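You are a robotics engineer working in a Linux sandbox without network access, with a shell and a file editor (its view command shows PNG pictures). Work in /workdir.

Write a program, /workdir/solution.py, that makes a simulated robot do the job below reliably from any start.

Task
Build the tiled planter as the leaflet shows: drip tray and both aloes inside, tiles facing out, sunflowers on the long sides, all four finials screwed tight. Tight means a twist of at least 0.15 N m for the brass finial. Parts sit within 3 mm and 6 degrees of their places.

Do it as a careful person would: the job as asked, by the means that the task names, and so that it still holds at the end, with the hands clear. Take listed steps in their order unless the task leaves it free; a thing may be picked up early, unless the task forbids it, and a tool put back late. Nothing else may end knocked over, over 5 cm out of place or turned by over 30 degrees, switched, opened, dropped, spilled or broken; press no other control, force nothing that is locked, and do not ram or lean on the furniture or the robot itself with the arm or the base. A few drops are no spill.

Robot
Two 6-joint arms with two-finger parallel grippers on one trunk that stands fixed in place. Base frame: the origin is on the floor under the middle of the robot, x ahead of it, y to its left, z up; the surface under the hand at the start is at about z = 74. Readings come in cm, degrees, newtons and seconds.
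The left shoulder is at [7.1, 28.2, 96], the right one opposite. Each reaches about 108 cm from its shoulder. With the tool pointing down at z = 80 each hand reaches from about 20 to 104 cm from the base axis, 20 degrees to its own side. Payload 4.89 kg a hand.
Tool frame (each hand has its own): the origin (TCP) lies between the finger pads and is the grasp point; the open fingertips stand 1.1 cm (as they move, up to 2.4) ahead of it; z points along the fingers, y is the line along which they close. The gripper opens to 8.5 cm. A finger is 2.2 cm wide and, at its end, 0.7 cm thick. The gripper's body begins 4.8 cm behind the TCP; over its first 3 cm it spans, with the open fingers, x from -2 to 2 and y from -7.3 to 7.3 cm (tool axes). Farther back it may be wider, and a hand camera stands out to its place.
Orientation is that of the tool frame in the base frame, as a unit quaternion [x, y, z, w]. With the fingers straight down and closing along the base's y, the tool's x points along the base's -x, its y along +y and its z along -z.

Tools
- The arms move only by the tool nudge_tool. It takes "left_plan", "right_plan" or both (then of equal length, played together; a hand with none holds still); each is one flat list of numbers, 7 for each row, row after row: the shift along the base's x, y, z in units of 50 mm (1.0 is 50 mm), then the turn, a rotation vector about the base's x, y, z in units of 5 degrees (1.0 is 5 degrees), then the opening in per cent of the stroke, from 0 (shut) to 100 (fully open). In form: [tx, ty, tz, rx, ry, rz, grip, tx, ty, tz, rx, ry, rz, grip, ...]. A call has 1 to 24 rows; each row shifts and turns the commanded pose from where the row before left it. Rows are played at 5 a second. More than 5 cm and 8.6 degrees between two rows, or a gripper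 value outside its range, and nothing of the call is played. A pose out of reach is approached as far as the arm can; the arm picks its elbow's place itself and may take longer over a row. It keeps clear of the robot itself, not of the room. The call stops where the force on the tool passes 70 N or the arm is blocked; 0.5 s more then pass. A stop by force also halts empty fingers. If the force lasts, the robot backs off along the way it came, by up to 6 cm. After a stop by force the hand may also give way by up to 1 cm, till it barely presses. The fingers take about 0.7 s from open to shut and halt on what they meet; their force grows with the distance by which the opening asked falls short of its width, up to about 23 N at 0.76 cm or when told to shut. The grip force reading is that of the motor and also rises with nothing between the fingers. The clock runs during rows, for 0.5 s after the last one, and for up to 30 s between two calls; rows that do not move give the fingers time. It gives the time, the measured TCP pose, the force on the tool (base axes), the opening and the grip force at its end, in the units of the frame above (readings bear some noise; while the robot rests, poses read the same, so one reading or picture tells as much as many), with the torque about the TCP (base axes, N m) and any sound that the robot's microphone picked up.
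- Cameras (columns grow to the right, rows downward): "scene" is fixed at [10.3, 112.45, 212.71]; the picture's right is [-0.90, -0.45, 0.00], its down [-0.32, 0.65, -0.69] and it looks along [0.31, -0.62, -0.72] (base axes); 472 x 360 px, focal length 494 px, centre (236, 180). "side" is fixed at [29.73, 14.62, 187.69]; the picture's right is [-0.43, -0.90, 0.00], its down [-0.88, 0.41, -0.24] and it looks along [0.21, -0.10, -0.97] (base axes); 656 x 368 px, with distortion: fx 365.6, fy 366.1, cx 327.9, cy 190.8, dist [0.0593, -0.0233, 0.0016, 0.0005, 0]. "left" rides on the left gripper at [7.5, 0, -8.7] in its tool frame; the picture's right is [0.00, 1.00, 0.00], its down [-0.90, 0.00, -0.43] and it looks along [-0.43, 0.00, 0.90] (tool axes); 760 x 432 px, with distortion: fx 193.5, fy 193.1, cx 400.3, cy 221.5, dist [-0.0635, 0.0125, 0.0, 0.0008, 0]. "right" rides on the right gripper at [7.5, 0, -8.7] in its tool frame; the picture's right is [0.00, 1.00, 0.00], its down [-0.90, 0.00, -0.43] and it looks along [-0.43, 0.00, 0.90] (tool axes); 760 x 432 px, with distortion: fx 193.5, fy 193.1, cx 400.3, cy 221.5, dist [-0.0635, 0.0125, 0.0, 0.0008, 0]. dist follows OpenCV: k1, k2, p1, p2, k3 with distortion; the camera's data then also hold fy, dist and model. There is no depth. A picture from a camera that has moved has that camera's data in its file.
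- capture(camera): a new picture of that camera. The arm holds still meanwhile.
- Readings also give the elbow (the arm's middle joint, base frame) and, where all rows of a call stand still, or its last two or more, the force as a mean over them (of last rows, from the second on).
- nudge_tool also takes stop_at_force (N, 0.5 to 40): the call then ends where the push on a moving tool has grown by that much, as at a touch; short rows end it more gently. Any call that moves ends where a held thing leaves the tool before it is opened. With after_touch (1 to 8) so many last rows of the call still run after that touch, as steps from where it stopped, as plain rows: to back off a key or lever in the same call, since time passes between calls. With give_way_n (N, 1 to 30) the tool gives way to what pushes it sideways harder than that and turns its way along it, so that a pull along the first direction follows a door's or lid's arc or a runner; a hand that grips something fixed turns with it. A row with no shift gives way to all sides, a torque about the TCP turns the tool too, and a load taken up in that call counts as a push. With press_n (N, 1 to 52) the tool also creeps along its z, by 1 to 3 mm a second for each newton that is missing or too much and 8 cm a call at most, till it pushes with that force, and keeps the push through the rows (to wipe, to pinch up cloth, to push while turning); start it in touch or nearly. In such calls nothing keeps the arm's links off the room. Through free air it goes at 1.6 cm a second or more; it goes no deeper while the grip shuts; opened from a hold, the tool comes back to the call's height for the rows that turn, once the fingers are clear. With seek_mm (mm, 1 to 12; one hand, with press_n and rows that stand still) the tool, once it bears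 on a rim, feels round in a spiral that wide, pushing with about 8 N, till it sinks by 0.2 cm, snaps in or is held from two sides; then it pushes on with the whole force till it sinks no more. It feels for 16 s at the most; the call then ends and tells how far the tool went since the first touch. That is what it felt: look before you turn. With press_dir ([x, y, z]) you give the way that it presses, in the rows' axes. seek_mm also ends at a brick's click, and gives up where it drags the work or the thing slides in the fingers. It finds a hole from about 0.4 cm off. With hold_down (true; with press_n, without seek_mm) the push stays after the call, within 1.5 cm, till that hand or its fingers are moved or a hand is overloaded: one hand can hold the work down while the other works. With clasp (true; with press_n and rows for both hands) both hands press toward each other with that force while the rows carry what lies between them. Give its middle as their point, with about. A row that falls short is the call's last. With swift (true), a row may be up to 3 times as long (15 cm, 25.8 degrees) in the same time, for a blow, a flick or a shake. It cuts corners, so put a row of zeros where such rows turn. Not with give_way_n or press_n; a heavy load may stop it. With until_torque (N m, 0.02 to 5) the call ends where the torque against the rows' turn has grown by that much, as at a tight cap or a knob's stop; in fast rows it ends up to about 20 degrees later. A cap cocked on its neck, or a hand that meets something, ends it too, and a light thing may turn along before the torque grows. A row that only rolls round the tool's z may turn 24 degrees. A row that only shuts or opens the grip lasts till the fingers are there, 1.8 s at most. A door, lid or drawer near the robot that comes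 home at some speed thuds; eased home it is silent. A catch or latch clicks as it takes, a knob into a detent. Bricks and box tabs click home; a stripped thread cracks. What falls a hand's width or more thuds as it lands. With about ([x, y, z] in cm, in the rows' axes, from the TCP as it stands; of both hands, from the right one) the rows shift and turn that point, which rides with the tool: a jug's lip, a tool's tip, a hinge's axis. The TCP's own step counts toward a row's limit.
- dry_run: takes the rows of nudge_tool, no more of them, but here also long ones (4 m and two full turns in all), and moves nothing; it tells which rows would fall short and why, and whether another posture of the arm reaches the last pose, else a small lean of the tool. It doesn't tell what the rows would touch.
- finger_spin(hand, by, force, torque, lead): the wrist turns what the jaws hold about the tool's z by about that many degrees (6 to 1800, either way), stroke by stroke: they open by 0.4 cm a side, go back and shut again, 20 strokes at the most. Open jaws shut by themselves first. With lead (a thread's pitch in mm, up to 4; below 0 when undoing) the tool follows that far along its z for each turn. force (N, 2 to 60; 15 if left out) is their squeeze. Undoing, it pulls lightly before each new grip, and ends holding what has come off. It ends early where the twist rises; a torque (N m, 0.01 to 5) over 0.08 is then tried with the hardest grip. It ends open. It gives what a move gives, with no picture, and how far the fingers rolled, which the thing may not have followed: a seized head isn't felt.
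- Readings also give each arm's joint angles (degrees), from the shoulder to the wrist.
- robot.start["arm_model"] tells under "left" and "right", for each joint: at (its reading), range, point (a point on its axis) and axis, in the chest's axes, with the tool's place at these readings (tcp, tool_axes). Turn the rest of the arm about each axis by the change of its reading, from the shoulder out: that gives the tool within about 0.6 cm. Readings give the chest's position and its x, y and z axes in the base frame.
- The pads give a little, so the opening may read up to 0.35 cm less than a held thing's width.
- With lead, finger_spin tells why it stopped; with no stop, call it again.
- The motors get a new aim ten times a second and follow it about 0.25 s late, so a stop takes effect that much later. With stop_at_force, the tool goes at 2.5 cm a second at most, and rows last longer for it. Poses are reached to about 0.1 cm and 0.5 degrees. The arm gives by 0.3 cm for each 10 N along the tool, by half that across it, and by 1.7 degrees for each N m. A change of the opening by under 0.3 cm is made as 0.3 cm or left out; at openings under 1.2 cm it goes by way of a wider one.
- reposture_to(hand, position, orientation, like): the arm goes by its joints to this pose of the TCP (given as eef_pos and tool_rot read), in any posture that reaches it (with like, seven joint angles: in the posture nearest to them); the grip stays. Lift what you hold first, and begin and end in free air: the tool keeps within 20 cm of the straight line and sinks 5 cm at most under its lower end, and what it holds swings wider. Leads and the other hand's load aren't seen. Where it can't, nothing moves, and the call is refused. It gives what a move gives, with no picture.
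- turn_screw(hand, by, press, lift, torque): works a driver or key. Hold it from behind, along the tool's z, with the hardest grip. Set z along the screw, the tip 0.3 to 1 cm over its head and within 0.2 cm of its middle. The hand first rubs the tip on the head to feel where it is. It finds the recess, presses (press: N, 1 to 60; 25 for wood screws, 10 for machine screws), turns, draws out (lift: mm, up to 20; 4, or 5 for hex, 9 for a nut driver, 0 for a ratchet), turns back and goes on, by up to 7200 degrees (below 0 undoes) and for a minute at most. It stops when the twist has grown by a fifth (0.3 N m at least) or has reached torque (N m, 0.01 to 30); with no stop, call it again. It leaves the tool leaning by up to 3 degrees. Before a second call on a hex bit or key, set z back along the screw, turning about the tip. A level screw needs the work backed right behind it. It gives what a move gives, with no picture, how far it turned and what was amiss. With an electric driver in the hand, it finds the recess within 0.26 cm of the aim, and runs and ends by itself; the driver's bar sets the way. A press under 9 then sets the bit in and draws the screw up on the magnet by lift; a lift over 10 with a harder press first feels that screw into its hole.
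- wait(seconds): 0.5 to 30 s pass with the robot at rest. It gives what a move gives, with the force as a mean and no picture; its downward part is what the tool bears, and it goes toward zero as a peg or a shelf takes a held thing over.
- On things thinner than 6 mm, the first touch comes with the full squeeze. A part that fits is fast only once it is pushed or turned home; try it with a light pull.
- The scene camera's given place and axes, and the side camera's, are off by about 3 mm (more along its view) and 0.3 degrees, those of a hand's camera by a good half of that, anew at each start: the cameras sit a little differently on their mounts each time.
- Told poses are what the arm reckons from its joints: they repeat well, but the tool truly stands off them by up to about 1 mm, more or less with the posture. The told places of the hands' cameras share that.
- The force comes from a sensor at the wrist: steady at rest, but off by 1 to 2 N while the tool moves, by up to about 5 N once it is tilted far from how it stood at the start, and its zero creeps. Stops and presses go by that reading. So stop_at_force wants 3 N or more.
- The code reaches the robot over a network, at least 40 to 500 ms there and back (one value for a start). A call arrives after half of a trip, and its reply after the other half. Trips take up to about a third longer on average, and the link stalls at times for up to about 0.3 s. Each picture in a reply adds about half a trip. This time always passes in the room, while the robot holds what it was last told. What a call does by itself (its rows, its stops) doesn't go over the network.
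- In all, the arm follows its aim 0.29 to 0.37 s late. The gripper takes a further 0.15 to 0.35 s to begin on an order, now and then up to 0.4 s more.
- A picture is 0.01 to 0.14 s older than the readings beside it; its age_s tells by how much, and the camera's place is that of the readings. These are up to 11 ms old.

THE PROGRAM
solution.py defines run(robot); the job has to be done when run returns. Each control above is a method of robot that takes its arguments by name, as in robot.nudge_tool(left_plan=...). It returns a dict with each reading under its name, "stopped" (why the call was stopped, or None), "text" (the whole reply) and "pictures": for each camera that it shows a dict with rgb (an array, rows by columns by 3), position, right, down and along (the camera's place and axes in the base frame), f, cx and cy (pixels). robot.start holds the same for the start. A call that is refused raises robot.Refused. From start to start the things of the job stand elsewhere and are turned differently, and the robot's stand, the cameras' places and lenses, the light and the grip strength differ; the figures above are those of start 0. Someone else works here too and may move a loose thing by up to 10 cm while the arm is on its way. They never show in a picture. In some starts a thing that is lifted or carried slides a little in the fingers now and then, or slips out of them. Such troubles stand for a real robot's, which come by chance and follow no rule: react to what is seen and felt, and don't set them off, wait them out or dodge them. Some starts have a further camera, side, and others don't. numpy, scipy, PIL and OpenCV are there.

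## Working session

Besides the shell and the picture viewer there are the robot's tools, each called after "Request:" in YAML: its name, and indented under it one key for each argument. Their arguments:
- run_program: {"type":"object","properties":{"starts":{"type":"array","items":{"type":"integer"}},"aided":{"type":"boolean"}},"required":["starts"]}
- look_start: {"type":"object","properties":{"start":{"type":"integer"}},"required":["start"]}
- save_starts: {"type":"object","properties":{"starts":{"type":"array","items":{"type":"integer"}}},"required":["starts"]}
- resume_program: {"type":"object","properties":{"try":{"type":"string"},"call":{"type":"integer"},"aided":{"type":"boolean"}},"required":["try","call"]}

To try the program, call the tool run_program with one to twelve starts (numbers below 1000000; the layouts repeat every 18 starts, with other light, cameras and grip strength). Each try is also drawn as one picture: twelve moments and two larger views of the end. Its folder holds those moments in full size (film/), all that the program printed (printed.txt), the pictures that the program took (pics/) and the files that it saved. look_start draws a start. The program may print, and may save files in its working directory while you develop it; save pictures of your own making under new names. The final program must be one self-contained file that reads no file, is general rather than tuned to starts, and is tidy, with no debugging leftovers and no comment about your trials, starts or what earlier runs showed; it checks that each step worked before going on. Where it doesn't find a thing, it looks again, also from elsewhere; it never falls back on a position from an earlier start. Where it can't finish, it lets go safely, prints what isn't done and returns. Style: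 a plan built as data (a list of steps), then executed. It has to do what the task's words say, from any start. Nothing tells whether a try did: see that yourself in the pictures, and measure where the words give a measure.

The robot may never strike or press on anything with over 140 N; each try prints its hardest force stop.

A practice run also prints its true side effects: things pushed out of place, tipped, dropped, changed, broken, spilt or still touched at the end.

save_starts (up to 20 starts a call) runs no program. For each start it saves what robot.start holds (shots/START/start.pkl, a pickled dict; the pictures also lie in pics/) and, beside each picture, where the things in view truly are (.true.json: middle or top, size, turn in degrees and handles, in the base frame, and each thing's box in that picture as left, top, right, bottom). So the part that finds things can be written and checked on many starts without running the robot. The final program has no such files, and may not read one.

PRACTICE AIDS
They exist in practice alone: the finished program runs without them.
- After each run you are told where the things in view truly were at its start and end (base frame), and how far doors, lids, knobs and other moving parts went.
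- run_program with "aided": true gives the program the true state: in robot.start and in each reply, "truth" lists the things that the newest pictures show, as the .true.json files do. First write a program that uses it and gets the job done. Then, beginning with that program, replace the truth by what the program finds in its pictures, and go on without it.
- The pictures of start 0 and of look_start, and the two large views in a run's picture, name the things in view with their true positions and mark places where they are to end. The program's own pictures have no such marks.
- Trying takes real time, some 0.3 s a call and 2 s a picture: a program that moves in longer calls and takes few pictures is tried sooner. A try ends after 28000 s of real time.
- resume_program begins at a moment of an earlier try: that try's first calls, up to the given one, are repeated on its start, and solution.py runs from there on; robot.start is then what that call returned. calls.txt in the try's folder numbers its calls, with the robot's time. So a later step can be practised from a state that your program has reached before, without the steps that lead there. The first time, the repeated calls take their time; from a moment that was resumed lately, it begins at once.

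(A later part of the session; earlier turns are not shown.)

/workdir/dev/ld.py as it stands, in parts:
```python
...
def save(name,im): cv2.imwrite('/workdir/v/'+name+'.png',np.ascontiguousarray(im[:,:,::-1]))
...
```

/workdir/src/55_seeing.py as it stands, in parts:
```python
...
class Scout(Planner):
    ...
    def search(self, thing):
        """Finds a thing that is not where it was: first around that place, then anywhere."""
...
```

Request:
run_program:
  starts: [89,90,91,92,93,94,95,96,97,98]
  aided: true

```text
start 89: the program ran to its end; ended at 2393 s after 985 calls; force stops 0; side effects: planter aloe1 on the floor; planter tile0 broken; picture: runs/024_start89/film.png
truly, at the start (base frame, cm): planter base middle [73.3, -6.0, 80.1], turned -6.0 degrees; grooved post middle [70.1, 39.9, 78.1], turned 133.0 degrees; grooved post middle [92.3, 32.0, 78.1], turned 143.0 degrees; grooved post middle [83.8, 7.6, 78.1], turned 125.0 degrees; grooved post middle [65.3, 34.1, 78.1], turned -75.0 degrees; grooved post middle [74.9, 44.9, 78.1], turned 140.0 degrees; grooved post middle [90.6, 21.8, 78.1], turned -1.0 degrees; sunflower tile middle [61.3, 26.8, 78.6], turned -97.0 degrees; sunflower tile middle [69.2, 25.8, 78.6], turned -97.0 degrees; sunflower tile middle [73.2, 25.4, 78.6], turned -97.0 degrees; sunflower tile middle [81.1, 24.4, 78.6], turned -97.0 degrees; daisy tile middle [65.2, 26.3, 78.6], turned -97.0 degrees; daisy tile middle [77.1, 24.9, 78.6], turned -97.0 degrees; zinc drip tray middle [68.7, -27.4, 75.7], turned -88.0 degrees; potted aloe middle [56.5, -20.1, 80.4], turned -52.0 degrees; potted aloe middle [64.2, -42.6, 80.4], turned -97.0 degrees
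truly, at the end (base frame, cm): planter base middle [65.8, -7.4, 80.1], turned -6.0 degrees; grooved post middle [74.3, -13.0, 79.9], turned 83.0 degrees; grooved post middle [57.1, -1.9, 79.9], turned 174.0 degrees; grooved post middle [75.4, -3.8, 79.9], turned 174.0 degrees; grooved post middle [56.1, -11.0, 79.9], turned 84.0 degrees; grooved post middle [66.2, -2.9, 79.9], turned 83.0 degrees; grooved post middle [65.2, -12.0, 79.9], turned -6.0 degrees; sunflower tile middle [637.6, 828.9, -5997.2], turned -106.0 degrees; sunflower tile middle [61.6, -2.3, 80.1], turned 174.0 degrees; sunflower tile middle [70.8, -3.4, 80.1], turned 174.0 degrees; sunflower tile middle [69.7, -12.6, 80.1], turned -6.0 degrees; daisy tile middle [65.3, 26.0, 78.6], turned -96.0 degrees; daisy tile middle [77.2, 24.8, 78.6], turned -96.0 degrees; zinc drip tray middle [65.8, -7.5, 77.5], turned -6.0 degrees; potted aloe middle [70.3, -7.9, 82.6], turned -14.0 degrees; potted aloe middle [46.2, -0.6, 2.7], turned 45.0 degrees
fit aloe 2 of 2: the aloe slipped out of the fingers
fit aloe 2 of 2: the aloe was not found again
fit aloe 2 of 2: the aloe was not found again
fit aloe 2 of 2: the aloe was not found again
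fit aloe 2 of 2: the aloe was not found again
fit aloe 2 of 2: the aloe was not found again
fit aloe 2 of 2: the aloe was not found again
fit aloe 2 of 2: the aloe was not found again
fit aloe 2 of 2: the aloe was not found again
fit aloe 2 of 2: the aloe was not found again
FAILED fit aloe 2 of 2
fit post 3 of 6: the post slipped out of the fingers
fit sunflower tile 2 of 4: the sunflower tile slipped out of the fingers
fit sunflower tile 4 of 4: there is no way to bring the sunflower tile to its place
fit sunflower tile 4 of 4: there is no way to bring the sunflower tile to its place
fit sunflower tile 4 of 4: there is no way to bring the sunflower tile to its place
fit sunflower tile 4 of 4: there is no way to bring the sunflower tile to its place
fit sunflower tile 4 of 4: there is no way to bring the sunflower tile to its place
fit sunflower tile 4 of 4: there is no way to bring the sunflower tile to its place
fit sunflower tile 4 of 4: there is no way to bring the sunflower tile to its place
fit sunflower tile 4 of 4: the fingers missed the sunflower tile
fit sunflower tile 4 of 4: there is no way to bring the sunflower tile to its place
fit sunflower tile 4 of 4: there is no way to bring the sunflower tile to its place
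FAILED fit sunflower tile 4 of 4

start 90: the program ran to its end; ended at 1052 s after 501 calls; force stops 0; side effects: none; picture: runs/024_start90/film.png
truly, at the start (base frame, cm): planter base middle [68.5, -3.0, 80.1], turned -90.0 degrees; grooved post middle [69.4, 32.1, 78.1], turned 118.0 degrees; grooved post middle [57.1, 29.1, 78.1], turned 50.0 degrees; grooved post middle [82.3, 28.1, 78.1], turned -57.0 degrees; grooved post middle [56.0, 37.3, 78.1], turned -89.0 degrees; grooved post middle [48.8, 29.6, 78.1], turned 71.0 degrees; grooved post middle [72.6, 27.1, 78.1], turned 154.0 degrees; sunflower tile middle [55.0, 16.9, 78.6], turned -84.0 degrees; sunflower tile middle [63.0, 17.7, 78.6], turned -84.0 degrees; sunflower tile middle [67.0, 18.1, 78.6], turned -84.0 degrees; sunflower tile middle [74.9, 19.0, 78.6], turned -84.0 degrees; daisy tile middle [59.0, 17.3, 78.6], turned -84.0 degrees; daisy tile middle [70.9, 18.6, 78.6], turned -84.0 degrees; zinc drip tray middle [62.7, -29.3, 75.7], turned -88.0 degrees; potted aloe middle [51.7, -31.4, 80.4], turned -41.0 degrees; potted aloe middle [53.4, -13.0, 80.4], turned 91.0 degrees
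truly, at the end (base frame, cm): planter base middle [68.5, -3.0, 80.1], turned -90.0 degrees; grooved post middle [73.1, -3.0, 79.9], turned 91.0 degrees; grooved post middle [63.9, -12.1, 79.9], turned 90.0 degrees; grooved post middle [63.9, 6.1, 79.9], turned 90.0 degrees; grooved post middle [73.1, 6.2, 79.9], turned -91.0 degrees; grooved post middle [63.9, -3.0, 79.9], turned 90.0 degrees; grooved post middle [73.0, -12.2, 79.9], turned -180.0 degrees; sunflower tile middle [63.9, 1.5, 80.1], turned -90.0 degrees; sunflower tile middle [63.9, -7.5, 80.1], turned -90.0 degrees; sunflower tile middle [73.0, -7.7, 80.1], turned 90.0 degrees; sunflower tile middle [73.1, 1.5, 80.1], turned 90.0 degrees; daisy tile middle [59.0, 17.3, 78.6], turned -84.0 degrees; daisy tile middle [70.9, 18.6, 78.6], turned -84.0 degrees; zinc drip tray middle [68.6, -3.0, 77.5], turned -90.0 degrees; potted aloe middle [68.6, 1.7, 82.6], turned 134.0 degrees; potted aloe middle [68.6, -7.7, 82.6], turned 121.0 degrees
fit aloe 2 of 2: the aloe slipped out of the fingers
fit post 3 of 6: the post slipped out of the fingers

start 91: the program ran to its end; ended at 967 s after 454 calls; force stops 0; side effects: none; picture: runs/024_start91/film.png
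truly, at the start (base frame, cm): planter base middle [80.1, -2.9, 80.1], turned 2.0 degrees; grooved post middle [86.8, 33.9, 78.1], turned -10.0 degrees; grooved post middle [77.8, 39.4, 78.1], turned 77.0 degrees; grooved post middle [73.9, 46.5, 78.1], turned 167.0 degrees; grooved post middle [86.6, 12.0, 78.1], turned 31.0 degrees; grooved post middle [70.6, 28.9, 78.1], turned -72.0 degrees; grooved post middle [89.7, 23.3, 78.1], turned -130.0 degrees; sunflower tile middle [59.7, 13.5, 78.6], turned -70.0 degrees; sunflower tile middle [67.2, 16.3, 78.6], turned -70.0 degrees; sunflower tile middle [71.0, 17.7, 78.6], turned -70.0 degrees; sunflower tile middle [78.5, 20.4, 78.6], turned -70.0 degrees; daisy tile middle [63.5, 14.9, 78.6], turned -70.0 degrees; daisy tile middle [74.7, 19.1, 78.6], turned -70.0 degrees; zinc drip tray middle [80.2, -20.6, 75.7], turned -117.0 degrees; potted aloe middle [60.8, -20.6, 80.4], turned 157.0 degrees; potted aloe middle [58.4, -32.0, 80.4], turned -101.0 degrees
truly, at the end (base frame, cm): planter base middle [75.9, -1.2, 80.1], turned 59.0 degrees; grooved post middle [76.6, 9.0, 79.9], turned -121.0 degrees; grooved post middle [71.9, 1.2, 79.9], turned 59.0 degrees; grooved post middle [84.5, 4.3, 79.9], turned 151.0 degrees; grooved post middle [67.2, -6.8, 79.9], turned -27.0 degrees; grooved post middle [75.2, -11.5, 79.9], turned -120.0 degrees; grooved post middle [79.9, -3.5, 79.9], turned -122.0 degrees; sunflower tile middle [77.4, -7.5, 80.1], turned 59.0 degrees; sunflower tile middle [69.5, -2.7, 80.1], turned -121.0 degrees; sunflower tile middle [82.3, 0.4, 80.1], turned 59.0 degrees; sunflower tile middle [74.2, 5.0, 80.1], turned -121.0 degrees; daisy tile middle [63.5, 14.9, 78.6], turned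 -70.0 degrees; daisy tile middle [74.7, 19.1, 78.6], turned -70.0 degrees; zinc drip tray middle [75.8, -1.2, 77.5], turned -121.0 degrees; potted aloe middle [78.2, 2.7, 82.6], turned -125.0 degrees; potted aloe middle [73.6, -5.1, 82.6], turned -12.0 degrees
fit aloe 1 of 2: the aloe slipped out of the fingers
fit post 3 of 6: the post slipped out of the fingers

start 92: the program ran to its end; ended at 944 s after 452 calls; force stops 0; side effects: none; picture: runs/024_start92/film.png
truly, at the start (base frame, cm): planter base middle [85.9, 1.0, 80.1], turned -93.0 degrees; grooved post middle [62.4, 32.8, 78.1], turned -27.0 degrees; grooved post middle [82.0, 32.7, 78.1], turned -88.0 degrees; grooved post middle [84.9, 48.6, 78.1], turned 109.0 degrees; grooved post middle [79.1, 39.2, 78.1], turned 110.0 degrees; grooved post middle [73.4, 8.6, 78.1], turned 97.0 degrees; grooved post middle [90.6, 40.2, 78.1], turned -167.0 degrees; sunflower tile middle [69.9, 23.5, 78.6], turned -90.0 degrees; sunflower tile middle [77.9, 23.6, 78.6], turned -90.0 degrees; sunflower tile middle [81.9, 23.6, 78.6], turned -90.0 degrees; sunflower tile middle [89.9, 23.7, 78.6], turned -90.0 degrees; daisy tile middle [73.9, 23.5, 78.6], turned -90.0 degrees; daisy tile middle [85.9, 23.6, 78.6], turned -90.0 degrees; zinc drip tray middle [77.5, -23.8, 75.7], turned -90.0 degrees; potted aloe middle [70.9, -4.1, 80.4], turned 177.0 degrees; potted aloe middle [73.4, -43.0, 80.4], turned 47.0 degrees
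truly, at the end (base frame, cm): planter base middle [75.5, 6.9, 80.1], turned -24.0 degrees; grooved post middle [65.3, 6.5, 79.9], turned -25.0 degrees; grooved post middle [82.1, -1.1, 79.9], turned -116.0 degrees; grooved post middle [69.0, 14.9, 79.9], turned 66.0 degrees; grooved post middle [77.4, 11.1, 79.9], turned 66.0 degrees; grooved post middle [85.8, 7.4, 79.9], turned 66.0 degrees; grooved post middle [73.7, 2.7, 79.9], turned 155.0 degrees; sunflower tile middle [73.3, 13.0, 80.1], turned 156.0 degrees; sunflower tile middle [77.9, 0.9, 80.1], turned -24.0 degrees; sunflower tile middle [81.7, 9.3, 80.1], turned 156.0 degrees; sunflower tile middle [69.4, 4.6, 80.1], turned -24.0 degrees; daisy tile middle [73.9, 23.5, 78.6], turned -90.0 degrees; daisy tile middle [85.9, 23.6, 78.6], turned -90.0 degrees; zinc drip tray middle [75.6, 6.9, 77.5], turned -24.0 degrees; potted aloe middle [79.7, 5.0, 82.6], turned 122.0 degrees; potted aloe middle [71.4, 8.8, 82.6], turned -82.0 degrees
fit aloe 2 of 2: the aloe slipped out of the fingers
fit post 3 of 6: the post slipped out of the fingers

start 93: the program ran to its end; ended at 1424 s after 525 calls; force stops 0; side effects: none; picture: runs/024_start93/film.png
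truly, at the start (base frame, cm): planter base middle [86.4, 3.2, 80.1], turned -90.0 degrees; grooved post middle [104.5, 36.6, 78.1], turned 7.0 degrees; grooved post middle [94.3, 23.9, 78.1], turned -141.0 degrees; grooved post middle [67.8, 10.2, 78.1], turned -80.0 degrees; grooved post middle [76.8, 40.4, 78.1], turned 149.0 degrees; grooved post middle [82.7, 45.7, 78.1], turned -155.0 degrees; grooved post middle [93.8, 30.3, 78.1], turned -179.0 degrees; sunflower tile middle [68.7, 20.8, 78.6], turned -82.0 degrees; sunflower tile middle [76.6, 21.9, 78.6], turned -82.0 degrees; sunflower tile middle [80.6, 22.5, 78.6], turned -82.0 degrees; sunflower tile middle [88.5, 23.6, 78.6], turned -82.0 degrees; daisy tile middle [72.6, 21.4, 78.6], turned -82.0 degrees; daisy tile middle [84.5, 23.0, 78.6], turned -82.0 degrees; zinc drip tray middle [76.9, -32.7, 75.7], turned 139.0 degrees; potted aloe middle [64.6, -18.7, 80.4], turned -171.0 degrees; potted aloe middle [70.1, -2.2, 80.4], turned -103.0 degrees
truly, at the end (base frame, cm): planter base middle [77.5, 3.2, 80.1], turned -110.0 degrees; grooved post middle [84.9, 10.3, 79.9], turned -20.0 degrees; grooved post middle [73.2, 4.8, 79.9], turned -110.0 degrees; grooved post middle [78.7, -7.0, 79.9], turned -112.0 degrees; grooved post middle [70.0, -3.9, 79.9], turned 163.0 degrees; grooved post middle [76.4, 13.4, 79.9], turned 160.0 degrees; grooved post middle [81.8, 1.6, 79.9], turned 71.0 degrees; sunflower tile middle [83.4, 6.0, 80.1], turned 71.0 degrees; sunflower tile middle [74.8, 9.1, 80.1], turned -110.0 degrees; sunflower tile middle [80.3, -2.8, 80.1], turned 70.0 degrees; sunflower tile middle [71.6, 0.4, 80.1], turned -111.0 degrees; daisy tile middle [72.6, 21.4, 78.6], turned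 -82.0 degrees; daisy tile middle [84.5, 23.0, 78.6], turned -82.0 degrees; zinc drip tray middle [77.5, 3.1, 77.5], turned 70.0 degrees; potted aloe middle [76.0, -1.2, 82.6], turned 79.0 degrees; potted aloe middle [82.4, -10.9, 76.7], turned -53.0 degrees
stand the base within reach: the aloe slipped out of the fingers
fit aloe 2 of 2: the aloe slipped out of the fingers
fit aloe 2 of 2: there is no way to bring the aloe to its place
fit aloe 2 of 2: there is no way to bring the aloe to its place
fit aloe 2 of 2: there is no way to bring the aloe to its place
fit aloe 2 of 2: there is no way to bring the aloe to its place
fit aloe 2 of 2: there is no way to bring the aloe to its place
fit aloe 2 of 2: there is no way to bring the aloe to its place
fit aloe 2 of 2: there is no way to bring the aloe to its place
fit aloe 2 of 2: there is no way to bring the aloe to its place
fit aloe 2 of 2: there is no way to bring the aloe to its place
FAILED fit aloe 2 of 2
fit post 3 of 6: the post slipped out of the fingers

start 94: the program ran to its end; ended at 1058 s after 493 calls; force stops 0; side effects: none; picture: runs/024_start94/film.png
truly, at the start (base frame, cm): planter base middle [79.4, 0.6, 80.1], turned -35.0 degrees; grooved post middle [80.7, 35.5, 78.1], turned -25.0 degrees; grooved post middle [89.1, 30.0, 78.1], turned -172.0 degrees; grooved post middle [91.0, 44.1, 78.1], turned -92.0 degrees; grooved post middle [57.5, 14.5, 78.1], turned -62.0 degrees; grooved post middle [71.3, 39.8, 78.1], turned 168.0 degrees; grooved post middle [91.4, 19.7, 78.1], turned -83.0 degrees; sunflower tile middle [66.1, 22.3, 78.6], turned -88.0 degrees; sunflower tile middle [74.1, 22.6, 78.6], turned -88.0 degrees; sunflower tile middle [78.1, 22.8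, 78.6], turned -88.0 degrees; sunflower tile middle [86.1, 23.1, 78.6], turned -88.0 degrees; daisy tile middle [70.1, 22.5, 78.6], turned -88.0 degrees; daisy tile middle [82.1, 22.9, 78.6], turned -88.0 degrees; zinc drip tray middle [68.5, -38.7, 75.7], turned -52.0 degrees; potted aloe middle [61.7, -9.2, 80.4], turned -90.0 degrees; potted aloe middle [70.8, -18.6, 80.4], turned 158.0 degrees
truly, at the end (base frame, cm): planter base middle [73.6, 3.5, 80.1], turned -33.0 degrees; grooved post middle [76.0, 7.4, 79.9], turned -33.0 degrees; grooved post middle [83.7, 2.3, 79.9], turned 146.0 degrees; grooved post middle [71.1, -0.4, 79.9], turned -123.0 degrees; grooved post middle [78.8, -5.4, 79.9], turned -33.0 degrees; grooved post middle [63.4, 4.6, 79.9], turned 57.0 degrees; grooved post middle [68.3, 12.3, 79.9], turned -121.0 degrees; sunflower tile middle [74.8, -2.8, 80.1], turned -33.0 degrees; sunflower tile middle [72.2, 9.8, 80.1], turned 147.0 degrees; sunflower tile middle [79.8, 4.9, 80.1], turned 147.0 degrees; sunflower tile middle [67.3, 2.1, 80.1], turned -34.0 degrees; daisy tile middle [70.1, 22.5, 78.6], turned -88.0 degrees; daisy tile middle [82.1, 22.9, 78.6], turned -88.0 degrees; zinc drip tray middle [73.4, 3.4, 77.5], turned -34.0 degrees; potted aloe middle [69.7, 6.0, 82.6], turned 139.0 degrees; potted aloe middle [77.5, 1.0, 82.6], turned -131.0 degrees
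fit aloe 1 of 2: the aloe slipped out of the fingers
fit aloe 2 of 2: the right hand met something
fit post 4 of 6: the post slipped out of the fingers

start 95: the program ran to its end; ended at 1819 s after 801 calls; force stops 0; side effects: none; picture: runs/024_start95/film.png
truly, at the start (base frame, cm): planter base middle [74.7, -14.3, 80.1], turned 104.0 degrees; grooved post middle [86.3, 3.2, 78.1], turned 59.0 degrees; grooved post middle [71.7, 17.2, 78.1], turned -88.0 degrees; grooved post middle [48.7, 29.9, 78.1], turned -110.0 degrees; grooved post middle [69.2, 24.4, 78.1], turned -117.0 degrees; grooved post middle [59.6, 17.7, 78.1], turned -157.0 degrees; grooved post middle [70.8, 35.0, 78.1], turned 33.0 degrees; sunflower tile middle [54.9, 10.0, 78.6], turned -91.0 degrees; sunflower tile middle [62.9, 9.9, 78.6], turned -91.0 degrees; sunflower tile middle [66.9, 9.8, 78.6], turned -91.0 degrees; sunflower tile middle [74.9, 9.7, 78.6], turned -91.0 degrees; daisy tile middle [58.9, 9.9, 78.6], turned -91.0 degrees; daisy tile middle [70.9, 9.8, 78.6], turned -91.0 degrees; zinc drip tray middle [63.0, -40.8, 75.7], turned -89.0 degrees; potted aloe middle [53.3, -32.4, 80.4], turned -105.0 degrees; potted aloe middle [50.1, -41.2, 80.4], turned 128.0 degrees
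truly, at the end (base frame, cm): planter base middle [68.7, -9.7, 80.1], turned 55.0 degrees; grooved post middle [77.7, -4.8, 79.9], turned -34.0 degrees; grooved post middle [59.6, -14.6, 79.9], turned 146.0 degrees; grooved post middle [64.9, -7.0, 79.9], turned -125.0 degrees; grooved post middle [70.1, 0.4, 79.9], turned -125.0 degrees; grooved post middle [67.2, -19.9, 79.9], turned -122.0 degrees; grooved post middle [72.4, -12.3, 79.9], turned -36.0 degrees; sunflower tile middle [63.8, 4.1, 76.0], turned -12.0 degrees; sunflower tile middle [75.1, -8.5, 80.1], turned 55.0 degrees; sunflower tile middle [69.8, -16.0, 80.1], turned 55.0 degrees; sunflower tile middle [62.3, -10.7, 80.1], turned -125.0 degrees; daisy tile middle [58.9, 9.9, 78.6], turned -91.0 degrees; daisy tile middle [70.9, 9.8, 78.6], turned -91.0 degrees; zinc drip tray middle [68.8, -9.7, 77.5], turned -125.0 degrees; potted aloe middle [71.3, -6.0, 82.6], turned -76.0 degrees; potted aloe middle [66.1, -13.5, 82.6], turned 168.0 degrees
fit aloe 1 of 2: the aloe slipped out of the fingers
fit post 3 of 6: the post slipped out of the fingers
fit post 3 of 6: the post was not found again
fit post 6 of 6: the post was not found again
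fit sunflower tile 3 of 4: the sunflower tile slipped out of the fingers
fit sunflower tile 4 of 4: there is no way to bring the sunflower tile to its place
fit sunflower tile 4 of 4: there is no way to bring the sunflower tile to its place
fit sunflower tile 4 of 4: there is no way to bring the sunflower tile to its place
fit sunflower tile 4 of 4: there is no way to bring the sunflower tile to its place
fit sunflower tile 4 of 4: there is no way to bring the sunflower tile to its place
fit sunflower tile 4 of 4: there is no way to bring the sunflower tile to its place
fit sunflower tile 4 of 4: there is no way to bring the sunflower tile to its place
fit sunflower tile 4 of 4: there is no way to bring the sunflower tile to its place
fit sunflower tile 4 of 4: there is no way to bring the sunflower tile to its place
fit sunflower tile 4 of 4: there is no way to bring the sunflower tile to its place
FAILED fit sunflower tile 4 of 4

start 96: the program ran to its end; ended at 974 s after 436 calls; force stops 0; side effects: none; picture: runs/024_start96/film.png
truly, at the start (base frame, cm): planter base middle [67.4, 3.4, 80.1], turned -94.0 degrees; grooved post middle [50.0, 46.7, 78.1], turned -46.0 degrees; grooved post middle [50.5, 40.6, 78.1], turned 174.0 degrees; grooved post middle [54.8, 12.0, 78.1], turned -171.0 degrees; grooved post middle [54.1, 17.2, 78.1], turned 41.0 degrees; grooved post middle [69.4, 43.1, 78.1], turned 27.0 degrees; grooved post middle [60.3, 37.4, 78.1], turned -40.0 degrees; sunflower tile middle [53.4, 24.7, 78.6], turned -89.0 degrees; sunflower tile middle [61.4, 24.8, 78.6], turned -89.0 degrees; sunflower tile middle [65.4, 24.8, 78.6], turned -89.0 degrees; sunflower tile middle [73.4, 24.9, 78.6], turned -89.0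 degrees; daisy tile middle [57.4, 24.7, 78.6], turned -89.0 degrees; daisy tile middle [69.4, 24.9, 78.6], turned -89.0 degrees; zinc drip tray middle [58.9, -29.9, 75.7], turned 7.0 degrees; potted aloe middle [47.6, -14.6, 80.4], turned 110.0 degrees; potted aloe middle [64.5, -41.0, 80.4], turned 177.0 degrees
truly, at the end (base frame, cm): planter base middle [67.4, 3.4, 80.1], turned -94.0 degrees; grooved post middle [72.6, 12.2, 79.9], turned -94.0 degrees; grooved post middle [62.8, 3.7, 79.9], turned 87.0 degrees; grooved post middle [71.2, -6.1, 79.9], turned 86.0 degrees; grooved post middle [62.1, -5.4, 79.9], turned 86.0 degrees; grooved post middle [63.4, 12.9, 79.9], turned -94.0 degrees; grooved post middle [71.9, 3.1, 79.9], turned -94.0 degrees; sunflower tile middle [63.1, 8.2, 80.1], turned -94.0 degrees; sunflower tile middle [62.4, -0.9, 80.1], turned -94.0 degrees; sunflower tile middle [72.2, 7.7, 80.1], turned 86.0 degrees; sunflower tile middle [71.6, -1.5, 80.1], turned 86.0 degrees; daisy tile middle [57.4, 24.7, 78.6], turned -89.0 degrees; daisy tile middle [69.5, 24.4, 78.6], turned -89.0 degrees; zinc drip tray middle [67.4, 3.5, 77.5], turned 86.0 degrees; potted aloe middle [67.7, 8.0, 82.6], turned 56.0 degrees; potted aloe middle [67.0, -1.2, 82.6], turned 142.0 degrees
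fit aloe 1 of 2: the aloe slipped out of the fingers
fit post 4 of 6: the post slipped out of the fingers

start 97: the program ran to its end; ended at 1670 s after 716 calls; force stops 0; side effects: none; picture: runs/024_start97/film.png
truly, at the start (base frame, cm): planter base middle [66.0, -10.4, 80.1], turned 178.0 degrees; grooved post middle [57.8, 16.4, 78.1], turned -21.0 degrees; grooved post middle [58.2, 1.5, 78.1], turned -155.0 degrees; grooved post middle [86.4, -1.4, 78.1], turned 92.0 degrees; grooved post middle [63.5, 42.7, 78.1], turned -14.0 degrees; grooved post middle [81.0, 32.3, 78.1], turned -18.0 degrees; grooved post middle [74.7, 33.3, 78.1], turned 134.0 degrees; sunflower tile middle [65.7, 22.9, 78.6], turned -89.0 degrees; sunflower tile middle [73.7, 23.1, 78.6], turned -89.0 degrees; sunflower tile middle [77.7, 23.2, 78.6], turned -89.0 degrees; sunflower tile middle [85.7, 23.4, 78.6], turned -89.0 degrees; daisy tile middle [69.7, 23.0, 78.6], turned -89.0 degrees; daisy tile middle [81.7, 23.3, 78.6], turned -89.0 degrees; zinc drip tray middle [66.7, -27.9, 75.7], turned 84.0 degrees; potted aloe middle [57.0, -22.1, 80.4], turned -93.0 degrees; potted aloe middle [58.8, -42.2, 80.4], turned -100.0 degrees
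truly, at the end (base frame, cm): planter base middle [64.5, -8.9, 80.1], turned 178.0 degrees; grooved post middle [73.5, -13.7, 79.9], turned -3.0 degrees; grooved post middle [73.8, -4.6, 79.9], turned 178.0 degrees; grooved post middle [64.3, -13.4, 79.9], turned 178.0 degrees; grooved post middle [55.5, -4.0, 79.9], turned -1.0 degrees; grooved post middle [55.2, -13.1, 79.9], turned 178.0 degrees; grooved post middle [64.6, -4.3, 79.9], turned 88.0 degrees; sunflower tile middle [69.3, -4.4, 80.1], turned 178.0 degrees; sunflower tile middle [60.3, 13.3, 75.6], turned -146.0 degrees; sunflower tile middle [60.1, -4.1, 80.1], turned 178.0 degrees; sunflower tile middle [68.8, -13.6, 80.1], turned -2.0 degrees; daisy tile middle [69.7, 23.0, 78.6], turned -89.0 degrees; daisy tile middle [81.7, 23.3, 78.6], turned -89.0 degrees; zinc drip tray middle [64.6, -8.9, 77.5], turned 178.0 degrees; potted aloe middle [69.1, -9.0, 82.6], turned -36.0 degrees; potted aloe middle [59.9, -8.7, 82.6], turned -82.0 degrees
fit aloe 2 of 2: the aloe slipped out of the fingers
fit post 3 of 6: the post slipped out of the fingers
fit sunflower tile 2 of 4: the sunflower tile slipped out of the fingers
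fit sunflower tile 4 of 4: there is no way to bring the tile to its place
fit sunflower tile 4 of 4: the flowers on the tiles could not be told apart
fit sunflower tile 4 of 4: the flowers on the tiles could not be told apart
fit sunflower tile 4 of 4: the flowers on the tiles could not be told apart
fit sunflower tile 4 of 4: the flowers on the tiles could not be told apart
fit sunflower tile 4 of 4: the flowers on the tiles could not be told apart
fit sunflower tile 4 of 4: the flowers on the tiles could not be told apart
fit sunflower tile 4 of 4: the flowers on the tiles could not be told apart
fit sunflower tile 4 of 4: the flowers on the tiles could not be told apart
fit sunflower tile 4 of 4: the flowers on the tiles could not be told apart
FAILED fit sunflower tile 4 of 4

start 98: the program ran to its end; ended at 1134 s after 515 calls; force stops 0; side effects: none; picture: runs/024_start98/film.png
truly, at the start (base frame, cm): planter base middle [64.7, -13.8, 80.1], turned -161.0 degrees; grooved post middle [48.4, 3.3, 78.1], turned -121.0 degrees; grooved post middle [77.1, 34.4, 78.1], turned 153.0 degrees; grooved post middle [55.8, 21.4, 78.1], turned 99.0 degrees; grooved post middle [70.8, 22.5, 78.1], turned -131.0 degrees; grooved post middle [51.9, 34.3, 78.1], turned -160.0 degrees; grooved post middle [67.4, 30.3, 78.1], turned 10.0 degrees; sunflower tile middle [62.5, 14.3, 78.6], turned -91.0 degrees; sunflower tile middle [70.5, 14.2, 78.6], turned -91.0 degrees; sunflower tile middle [74.5, 14.1, 78.6], turned -91.0 degrees; sunflower tile middle [82.5, 14.0, 78.6], turned -91.0 degrees; daisy tile middle [66.5, 14.2, 78.6], turned -91.0 degrees; daisy tile middle [78.5, 14.1, 78.6], turned -91.0 degrees; zinc drip tray middle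 [60.6, -37.0, 75.7], turned -90.0 degrees; potted aloe middle [52.8, -51.5, 80.4], turned -31.0 degrees; potted aloe middle [52.3, -40.3, 80.4], turned 92.0 degrees
truly, at the end (base frame, cm): planter base middle [66.1, -12.2, 80.1], turned -142.0 degrees; grooved post middle [61.7, -21.5, 79.9], turned -142.0 degrees; grooved post middle [76.2, -10.2, 79.9], turned 128.0 degrees; grooved post middle [70.5, -3.0, 79.9], turned -52.0 degrees; grooved post middle [56.1, -14.3, 79.9], turned -141.0 degrees; grooved post middle [63.3, -8.6, 79.9], turned 129.0 degrees; grooved post middle [69.0, -15.8, 79.9], turned -51.0 degrees; sunflower tile middle [65.3, -18.6, 80.1], turned 38.0 degrees; sunflower tile middle [72.6, -12.9, 80.1], turned 38.0 degrees; sunflower tile middle [59.6, -11.5, 80.1], turned -142.0 degrees; sunflower tile middle [66.8, -5.7, 80.1], turned -142.0 degrees; daisy tile middle [66.4, 14.3, 78.6], turned -91.0 degrees; daisy tile middle [78.5, 14.1, 78.6], turned -91.0 degrees; zinc drip tray middle [66.1, -12.2, 77.5], turned 38.0 degrees; potted aloe middle [62.5, -15.1, 82.6], turned -22.0 degrees; potted aloe middle [69.8, -9.4, 82.6], turned -75.0 degrees
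fit aloe 1 of 2: the aloe slipped out of the fingers
fit post 3 of 6: the post slipped out of the fingers
fit sunflower tile 4 of 4: the sunflower tile slipped out of the fingers
```

```bash
cd /workdir; for r in runs/02[0234]_start*; do awk -v r=${r#runs/} '/slipped/{s=1} /\] take /{n++; last=$5" "$6} /\] found /{ if(!s) print r, "take#" n, $5, $6} /grasp opening/{s=0}' $r/log.txt | uniq | head -3; done | tr '\n' ';' | cut -c1-1500; echo; for r in runs/024_start*; do grep -A40 "DROP" $r/log.txt | grep "DROP\|found\| take " | sed -E 's/^\[[^]]*\] //; s/TRUTH d\[[^]]*\] yaw [-0-9]*//; s/\]\[[^]]*\]/]/g' | awk -v r=${r#runs/024_} '/DROP/{printf "\n%s %s", r, $0; k=0} /found/{if(k++<1) printf " -> %s", $0}'; done | cut -c1-150
```

```text
020_start58 take#3 base at;020_start59 take#4 base at;020_start60 take#30 finial at;020_start61 take#34 finial at;022_start71 take#5 tray at;023_start67 take#30 finial at;023_start80 take#25 finial at;023_start81 take#22 finial at;023_start81 take#27 finial at;023_start83 take#3 tray at;023_start84 take#2 tray at;024_start89 take#25 sunflower tile;024_start89 take#27 sunflower tile;024_start89 take#28 sunflower tile;024_start95 take#3 finial at;024_start95 take#19 post at;024_start95 take#27 sunflower tile;024_start97 take#22 sunflower tile;024_start97 take#23 tile at;


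start89 DROP aloe [62.75, -19.55, 91.53]
start89 DROP post [62.7, 9.96, 91.84] -> found post at [64.3, 12.9, 75.18]  tilt 90/90
start89 DROP sunflower tile [65.1, 7.04, 91.85] -> found sunflower tile at [70.24, 22.31, 74.34]  tilt 0/90
start90 DROP aloe [52.52, -31.04, 84.86] -> found aloe at [52.33, -29.37, 74.0]  tilt 0/0
start90 DROP post [80.9, 27.91, 84.81]
start91 DROP aloe [65.11, -20.68, 82.65] -> found aloe at [63.82, -18.59, 74.0]  tilt 0/0
start91 DROP post [83.18, 30.71, 83.74] -> found post at [87.84, 29.66, 75.18]  tilt 90/90
start92 DROP aloe [72.49, -27.72, 91.85] -> found aloe at [70.47, -28.6, 76.0]  tilt 83/82
start92 DROP post [60.4, 31.35, 83.47] -> found post at [66.62, 21.93, 75.18]  tilt 90/90
start93 DROP aloe [73.96, -3.05, 82.48] -> found aloe at [72.49, -4.73, 74.0]  tilt 0/0
start93 DROP post [86.74, 42.48, 83.06] -> found post at [84.84, 29.69, 75.18]  tilt 90/90
start94 DROP aloe [66.75, -9.55, 82.02] -> found aloe at [66.86, -13.82, 76.0]  tilt 83/83
start94 DROP post [67.56, 34.71, 84.83] -> found post at [73.98, 27.45, 75.18]  tilt 90/90
start95 DROP aloe [57.01, -25.86, 84.34] -> found aloe at [56.98, -30.47, 76.0]  tilt 83/83
start95 DROP post [65.49, 20.56, 83.05]
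start95 DROP sunflower tile [56.88, -3.29, 91.86] -> found sunflower tile at [72.12, 6.23, 74.34]  tilt 0/90
start96 DROP aloe [47.54, -15.07, 83.17] -> found aloe at [49.56, -12.98, 76.0]  tilt 83/82
start96 DROP post [66.64, 39.6, 88.38] -> found post at [68.7, 29.73, 75.18]  tilt 90/90
start97 DROP aloe [57.41, -26.29, 92.17] -> found aloe at [56.92, -21.93, 76.0]  tilt 83/83
start97 DROP post [67.91, 6.49, 91.93] -> found post at [66.19, 6.47, 75.18]  tilt 90/90
start97 DROP sunflower tile [70.57, 9.04, 91.92] -> found sunflower tile at [69.52, 19.62, 74.34]  tilt 0/90
start98 DROP post [58.03, 3.24, 92.62]
```

```bash
cd /workdir; awk '/DROP sunflower/{p=1} p' runs/024_start89/log.txt | cut -c1-235 | head -24; cat > /tmp/m.py <<'EOF'
import glob,re
from PIL import Image
ims=[]
for s in (93,95,97):
    L=open(f'/workdir/runs/024_start{s}/log.txt').read().split('\n')
    i=max(k for k,l in enumerate(L) if 'slipped' in l and ('aloe' if s==93 else 'tile') in l)
    p=int(re.search(r' p(\d+)\]',L[i]).group(1))
    fs=sorted(f for f in glob.glob(f'/workdir/runs/024_start{s}/pics/*.png') if not f.split('/')[-1].startswith('000'))
    ims.append([Image.open(f).crop((200,0,600,300)) for f in fs[p:p+3]])
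im=Image.new('RGB',(1200,900))
for r,row in enumerate(ims):
    for c,x in enumerate(row): im.paste(x,(400*c,300*r))
im.save('/workdir/v/drops.png')
EOF
python3 /tmp/m.py
```

```text
[1439 c775 p252] DROP sunflower tile [65.1, 7.04, 91.85][34.6, -16.6, -150.6]
[1440 c776 p252]     left nudge [] t1869.1 [61.48, 7.88, 98.84][81.9, 129.4, 12.6] o8.48 F[0.0, 0.5, 0.4] M[-0.01, 0.04, 0.0]  ['heard: crash, thud'] TRUTH d[-7.44, 10.84, 15.1] yaw 35 tilt 0/28
[1442 c777 p252]     left nudge [] t1870.9 [61.48, 7.88, 98.84][81.9, 129.4, 12.6] o8.48 F[-0.2, 0.7, 0.7] M[-0.03, 0.03, -0.02]   TRUTH d[-7.44, 10.84, 15.1] yaw 35 tilt 0/28
[1443 c778 p252]     left nudge [] t1872.2 [61.47, 7.92, 101.83][81.9, 129.4, 12.5] o8.48 F[0.2, 0.6, -0.3] M[-0.02, 0.02, -0.03]   TRUTH d[-7.45, 10.88, 18.09] yaw 35 tilt 0/28
[1444 c779 p252]     left nudge [] t1874.6 [61.47, 7.91, 101.84][81.9, 129.4, 12.6] o0.0 F[0.2, 0.6, -0.3] M[-0.02, 0.01, -0.02]   TRUTH d[-7.45, 10.87, 18.1] yaw 35 tilt 0/28
[1444 c779 p252] SETBACK fit sunflower tile 2 of 4: the sunflower tile slipped out of the fingers 
[1446 c780 p252]     left nudge [] t1878.0 [63.35, 7.44, 97.98][-0.4, 179.9, -0.2] o8.51 F[-0.2, 0.6, -0.3] M[-0.06, -0.05, 0.03]   
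[1448 c781 p253] MISMATCH sunflower tile [637.6, 828.9, -5997.2] yaw -106.0 tilt 43 by 6154.0
[1451 c782 p253]     left nudge [] t1883.4 [63.36, 7.44, 97.98][-155.8, -89.9, 0.4] o8.51 F[0.1, 0.5, 0.2] M[-0.05, 0.0, 0.02]   
[1455 c784 p254]     left nudge [] t1889.7 [63.34, 7.45, 97.96][-51.6, 172.3, -0.2] o8.51 F[-0.9, 0.4, -0.7] M[-0.02, -0.13, 0.02]   
[1457 c785 p254]     left nudge [] t1893.5 [63.4, 7.44, 97.94][-155.8, 89.9, 0.4] o8.51 F[-0.4, 0.8, 0.0] M[-0.09, -0.07, 0.0]   
[1458 c786 p255]    tile 0.62 0.28 [70.6 26.1 74.3]
[1458 c786 p255]    tile 0.60 0.24 [77.4 25.4 74.3]
[1458 c786 p255]    tile 0.47 0.21 [64.1 26.9 74.3]
[1458 c786 p255]    tile 0.38 0.19 [66.  26.2 74.3]
[1458 c786 p255]    tile 0.37 0.18 [58.6  4.6 74.3]
[1458 c786 p255]    tile 0.34 0.19 [80.  16.3 74.3]
[1458 c786 p255]    tile 0.20 0.46 [49.2 16.3 78.6]
[1458 c786 p255]    tile 0.21 0.43 [49.9  8.2 78.6]
[1458 c786 p255]    tile 0.22 0.41 [49.2 11.9 78.6]
[1458 c786 p255]    tile 0.21 0.40 [49.9  2.7 78.6]
[1458 c786 p255]    tile 0.31 0.20 [72.2 18.1 74.3]
[1458 c786 p255]    tile 0.29 0.23 [66.3 17.6 74.3]
[1458 c786 p255]    tile 0.13 0.53 [49.9 20.9 78.6]
```

View /workdir/v/drops.png

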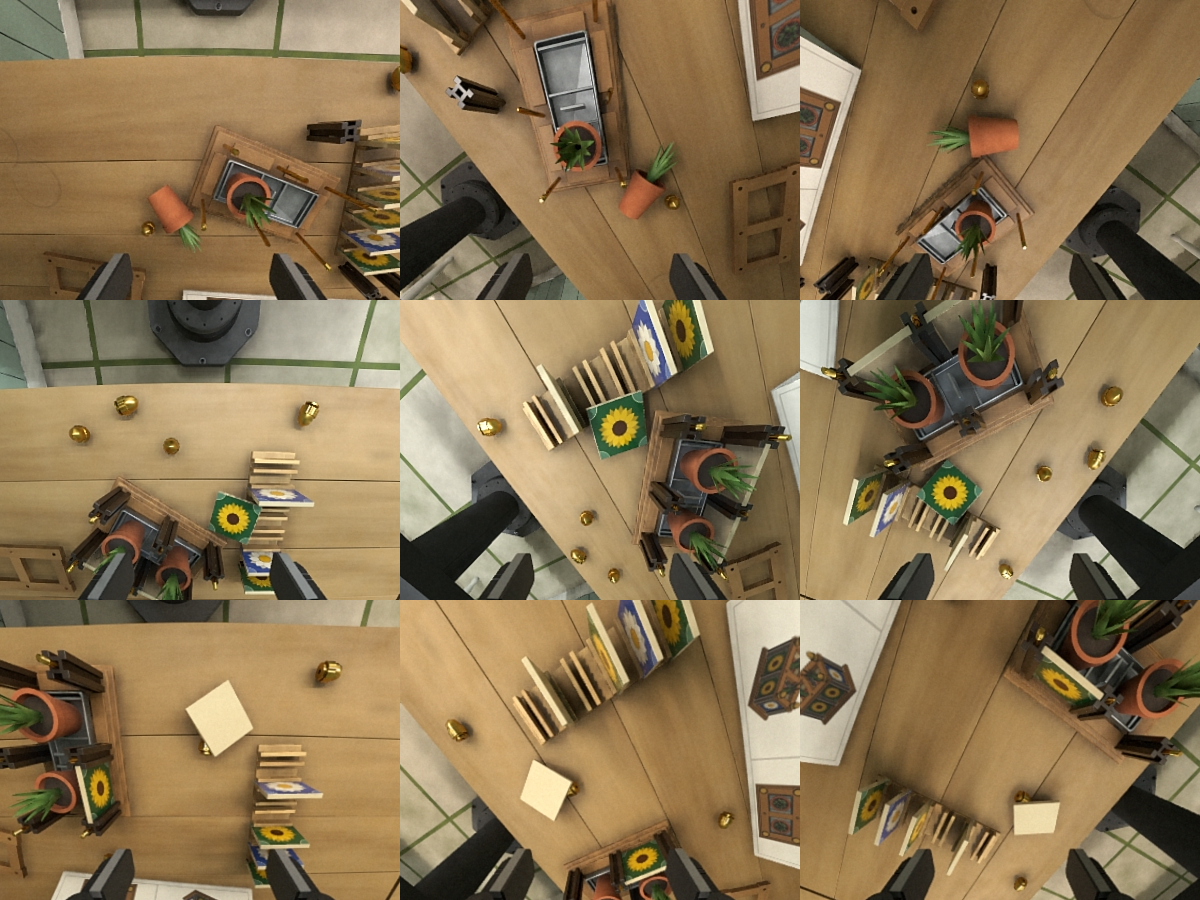

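```bash
cd /workdir; wc -l src/*; cat dev/build.py; cat src/00_head* src/70_plan*
```

```text
    20 src/00_head.py
    47 src/05_dev.py
   267 src/10_geometry.py
   239 src/20_parts.py
   205 src/30_vision.py
   271 src/35_finding.py
   197 src/40_arm.py
   336 src/50_planning.py
   264 src/55_seeing.py
   397 src/60_work.py
    85 src/70_plan.py
  2328 total
import glob,sys,re
final='final' in sys.argv
extra=[a for a in sys.argv[1:] if a.endswith('.py')]
parts=[]
for f in sorted(glob.glob('/workdir/src/*.py'))+extra:
    s=open(f).read()
    if final: s='\n'.join(l for l in s.split('\n') if not l.endswith('# dev'))
    if s.strip(): parts.append(s.strip('\n'))
cfg=[a for a in sys.argv[1:] if a.startswith('{')]
if cfg and not final: parts.append('_CFG.update(%s)'%cfg[0])
open('/workdir/solution.py','w').write('\n\n\n'.join(parts)+'\n')
"""Builds the tiled planter in the order of its leaflet.

The hand cameras find the parts by their shapes and colours. PLAN lists the steps. Each step looks
at its part, picks it up with a grasp that is free of collisions at both ends, measures the base,
lowers the part under a force stop and checks the result in a new picture.

Lengths are in cm, angles in degrees, and poses are 4 x 4 matrices.
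"""

import contextlib
import functools
import itertools
from collections import namedtuple

import cv2
import numpy as np
from scipy import fft, ndimage
from scipy.spatial import ConvexHull, cKDTree
from scipy.spatial.transform import Rotation

# ---------------------------------------------------------------------------------------------
# The plan
# ---------------------------------------------------------------------------------------------

FRAME_SEAT = PLATE_TOP + POST_HEIGHT
FINIAL_SEAT = FRAME_SEAT + FRAME_HEIGHT

# A part's place in the base's axes; the last four fields are those of a Place.
Seat = namedtuple("Seat", "kind pose entry drop lean motif", defaults=((0, 0), MAX_LEAN, None))


def tile_seat(x, y, yaw, motif):
    """The fingers hold a tile by its edges, so they let it go above the rods."""
    return Seat(TILE, placed(x, y, SILL_TOP, yaw), FRAME_SEAT - SILL_TOP, (4.0, 4.8), 25, motif)


SEATS = [
    Seat(TRAY, shift(z=PLATE_TOP), SILL_TOP - PLATE_TOP),
    *[Seat(ALOE, shift(4.6 * side, 0, PLATE_TOP + TRAY_FLOOR), 1.25) for side in SIDES],
    *[Seat(POST, shift(x, y, PLATE_TOP), (ROD_TOP if x else MIDDLE_ROD_TOP) - PLATE_TOP, (0, 2.5))
      for x, y in RODS],
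    *[tile_seat(i * ROD_X / 2, j * ROD_Y, 90 + 90 * j, "sunflower") for j in SIDES for i in SIDES],
    *[tile_seat(side * ROD_X, 0, 90 * side, "daisy") for side in SIDES],
    Seat(FRAME, shift(z=FRAME_SEAT), ROD_TOP - FRAME_SEAT, (0, 0.4)),
    *[Seat(FINIAL, shift(x, y, FINIAL_SEAT), ROD_TOP - FINIAL_SEAT - THREAD_LENGTH, lean=8)
      for x, y in CORNER_RODS],
]

Step = namedtuple("Step", "name action arguments", defaults=((),))


def part_steps(kind, motif=None):
    name = f"{motif} {kind.name}" if motif else kind.name
    verb, action = ("screw on", Builder.screw_on) if kind is FINIAL else ("fit", Builder.fit_part)
    seats = [seat for seat in SEATS if seat.kind is kind and seat.motif == motif]
    return [Step(f"{verb} {name} {number} of {len(seats)}", action, (seat,))
            for number, seat in enumerate(seats, 1)]


PLAN = [
    Step("find the parts", Builder.find_parts),
    Step("calibrate the cameras", Builder.calibrate),
    Step("tell the tiles apart", Builder.read_tiles),
    Step("stand the base within reach", Builder.prepare_site),
    *part_steps(TRAY),
    *part_steps(ALOE),
    *part_steps(POST),
    *part_steps(TILE, "sunflower"),
    Step("square the posts for the end tiles", Builder.square_posts),
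    *part_steps(TILE, "daisy"),
    Step("square the posts for the frame", Builder.square_posts),
    *part_steps(FRAME),
    *part_steps(FINIAL),
    Step("stand clear", Builder.stand_clear),
]
ATTEMPTS = 10


def carry_out(builder, step):
    for _ in range(ATTEMPTS):
        try:
            builder.recover()
            step.action(builder, *step.arguments)
            return True
        except TROUBLES as trouble:
            print(f"{step.name}: {trouble}"[:140])
            note(f"SETBACK {step.name}: {trouble} {'' if isinstance(trouble, Setback) else traceback.format_exc()}", 9)  # dev
    return False


def run(robot):
    link = Link(robot)
    if "resume" in _CFG: link.readings = pickle.load(open("/workdir/runs/%s/step%02d.pkl" % _CFG["resume"], "rb"))["read"]  # dev
    builder = Builder([Arm(link, name) for name in ("left", "right")])
    first = _dev_resume(builder)  # dev
    for number, step in enumerate(PLAN):
        if number < first: continue  # dev
        if not _dev_step(builder, number, step): return  # dev
        if _CFG.get("goon") and not carry_out(builder, step): print("FAILED", step.name); [setattr(t, "lost", False) for t in builder.things]; continue  # dev
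        elif _CFG.get("goon"): continue  # dev
        if not carry_out(builder, step):
            builder.give_up()
            print(f"Not done: '{step.name}' and the {len(PLAN) - number - 1} steps after it.")
            return
    print("The planter is built.")
```

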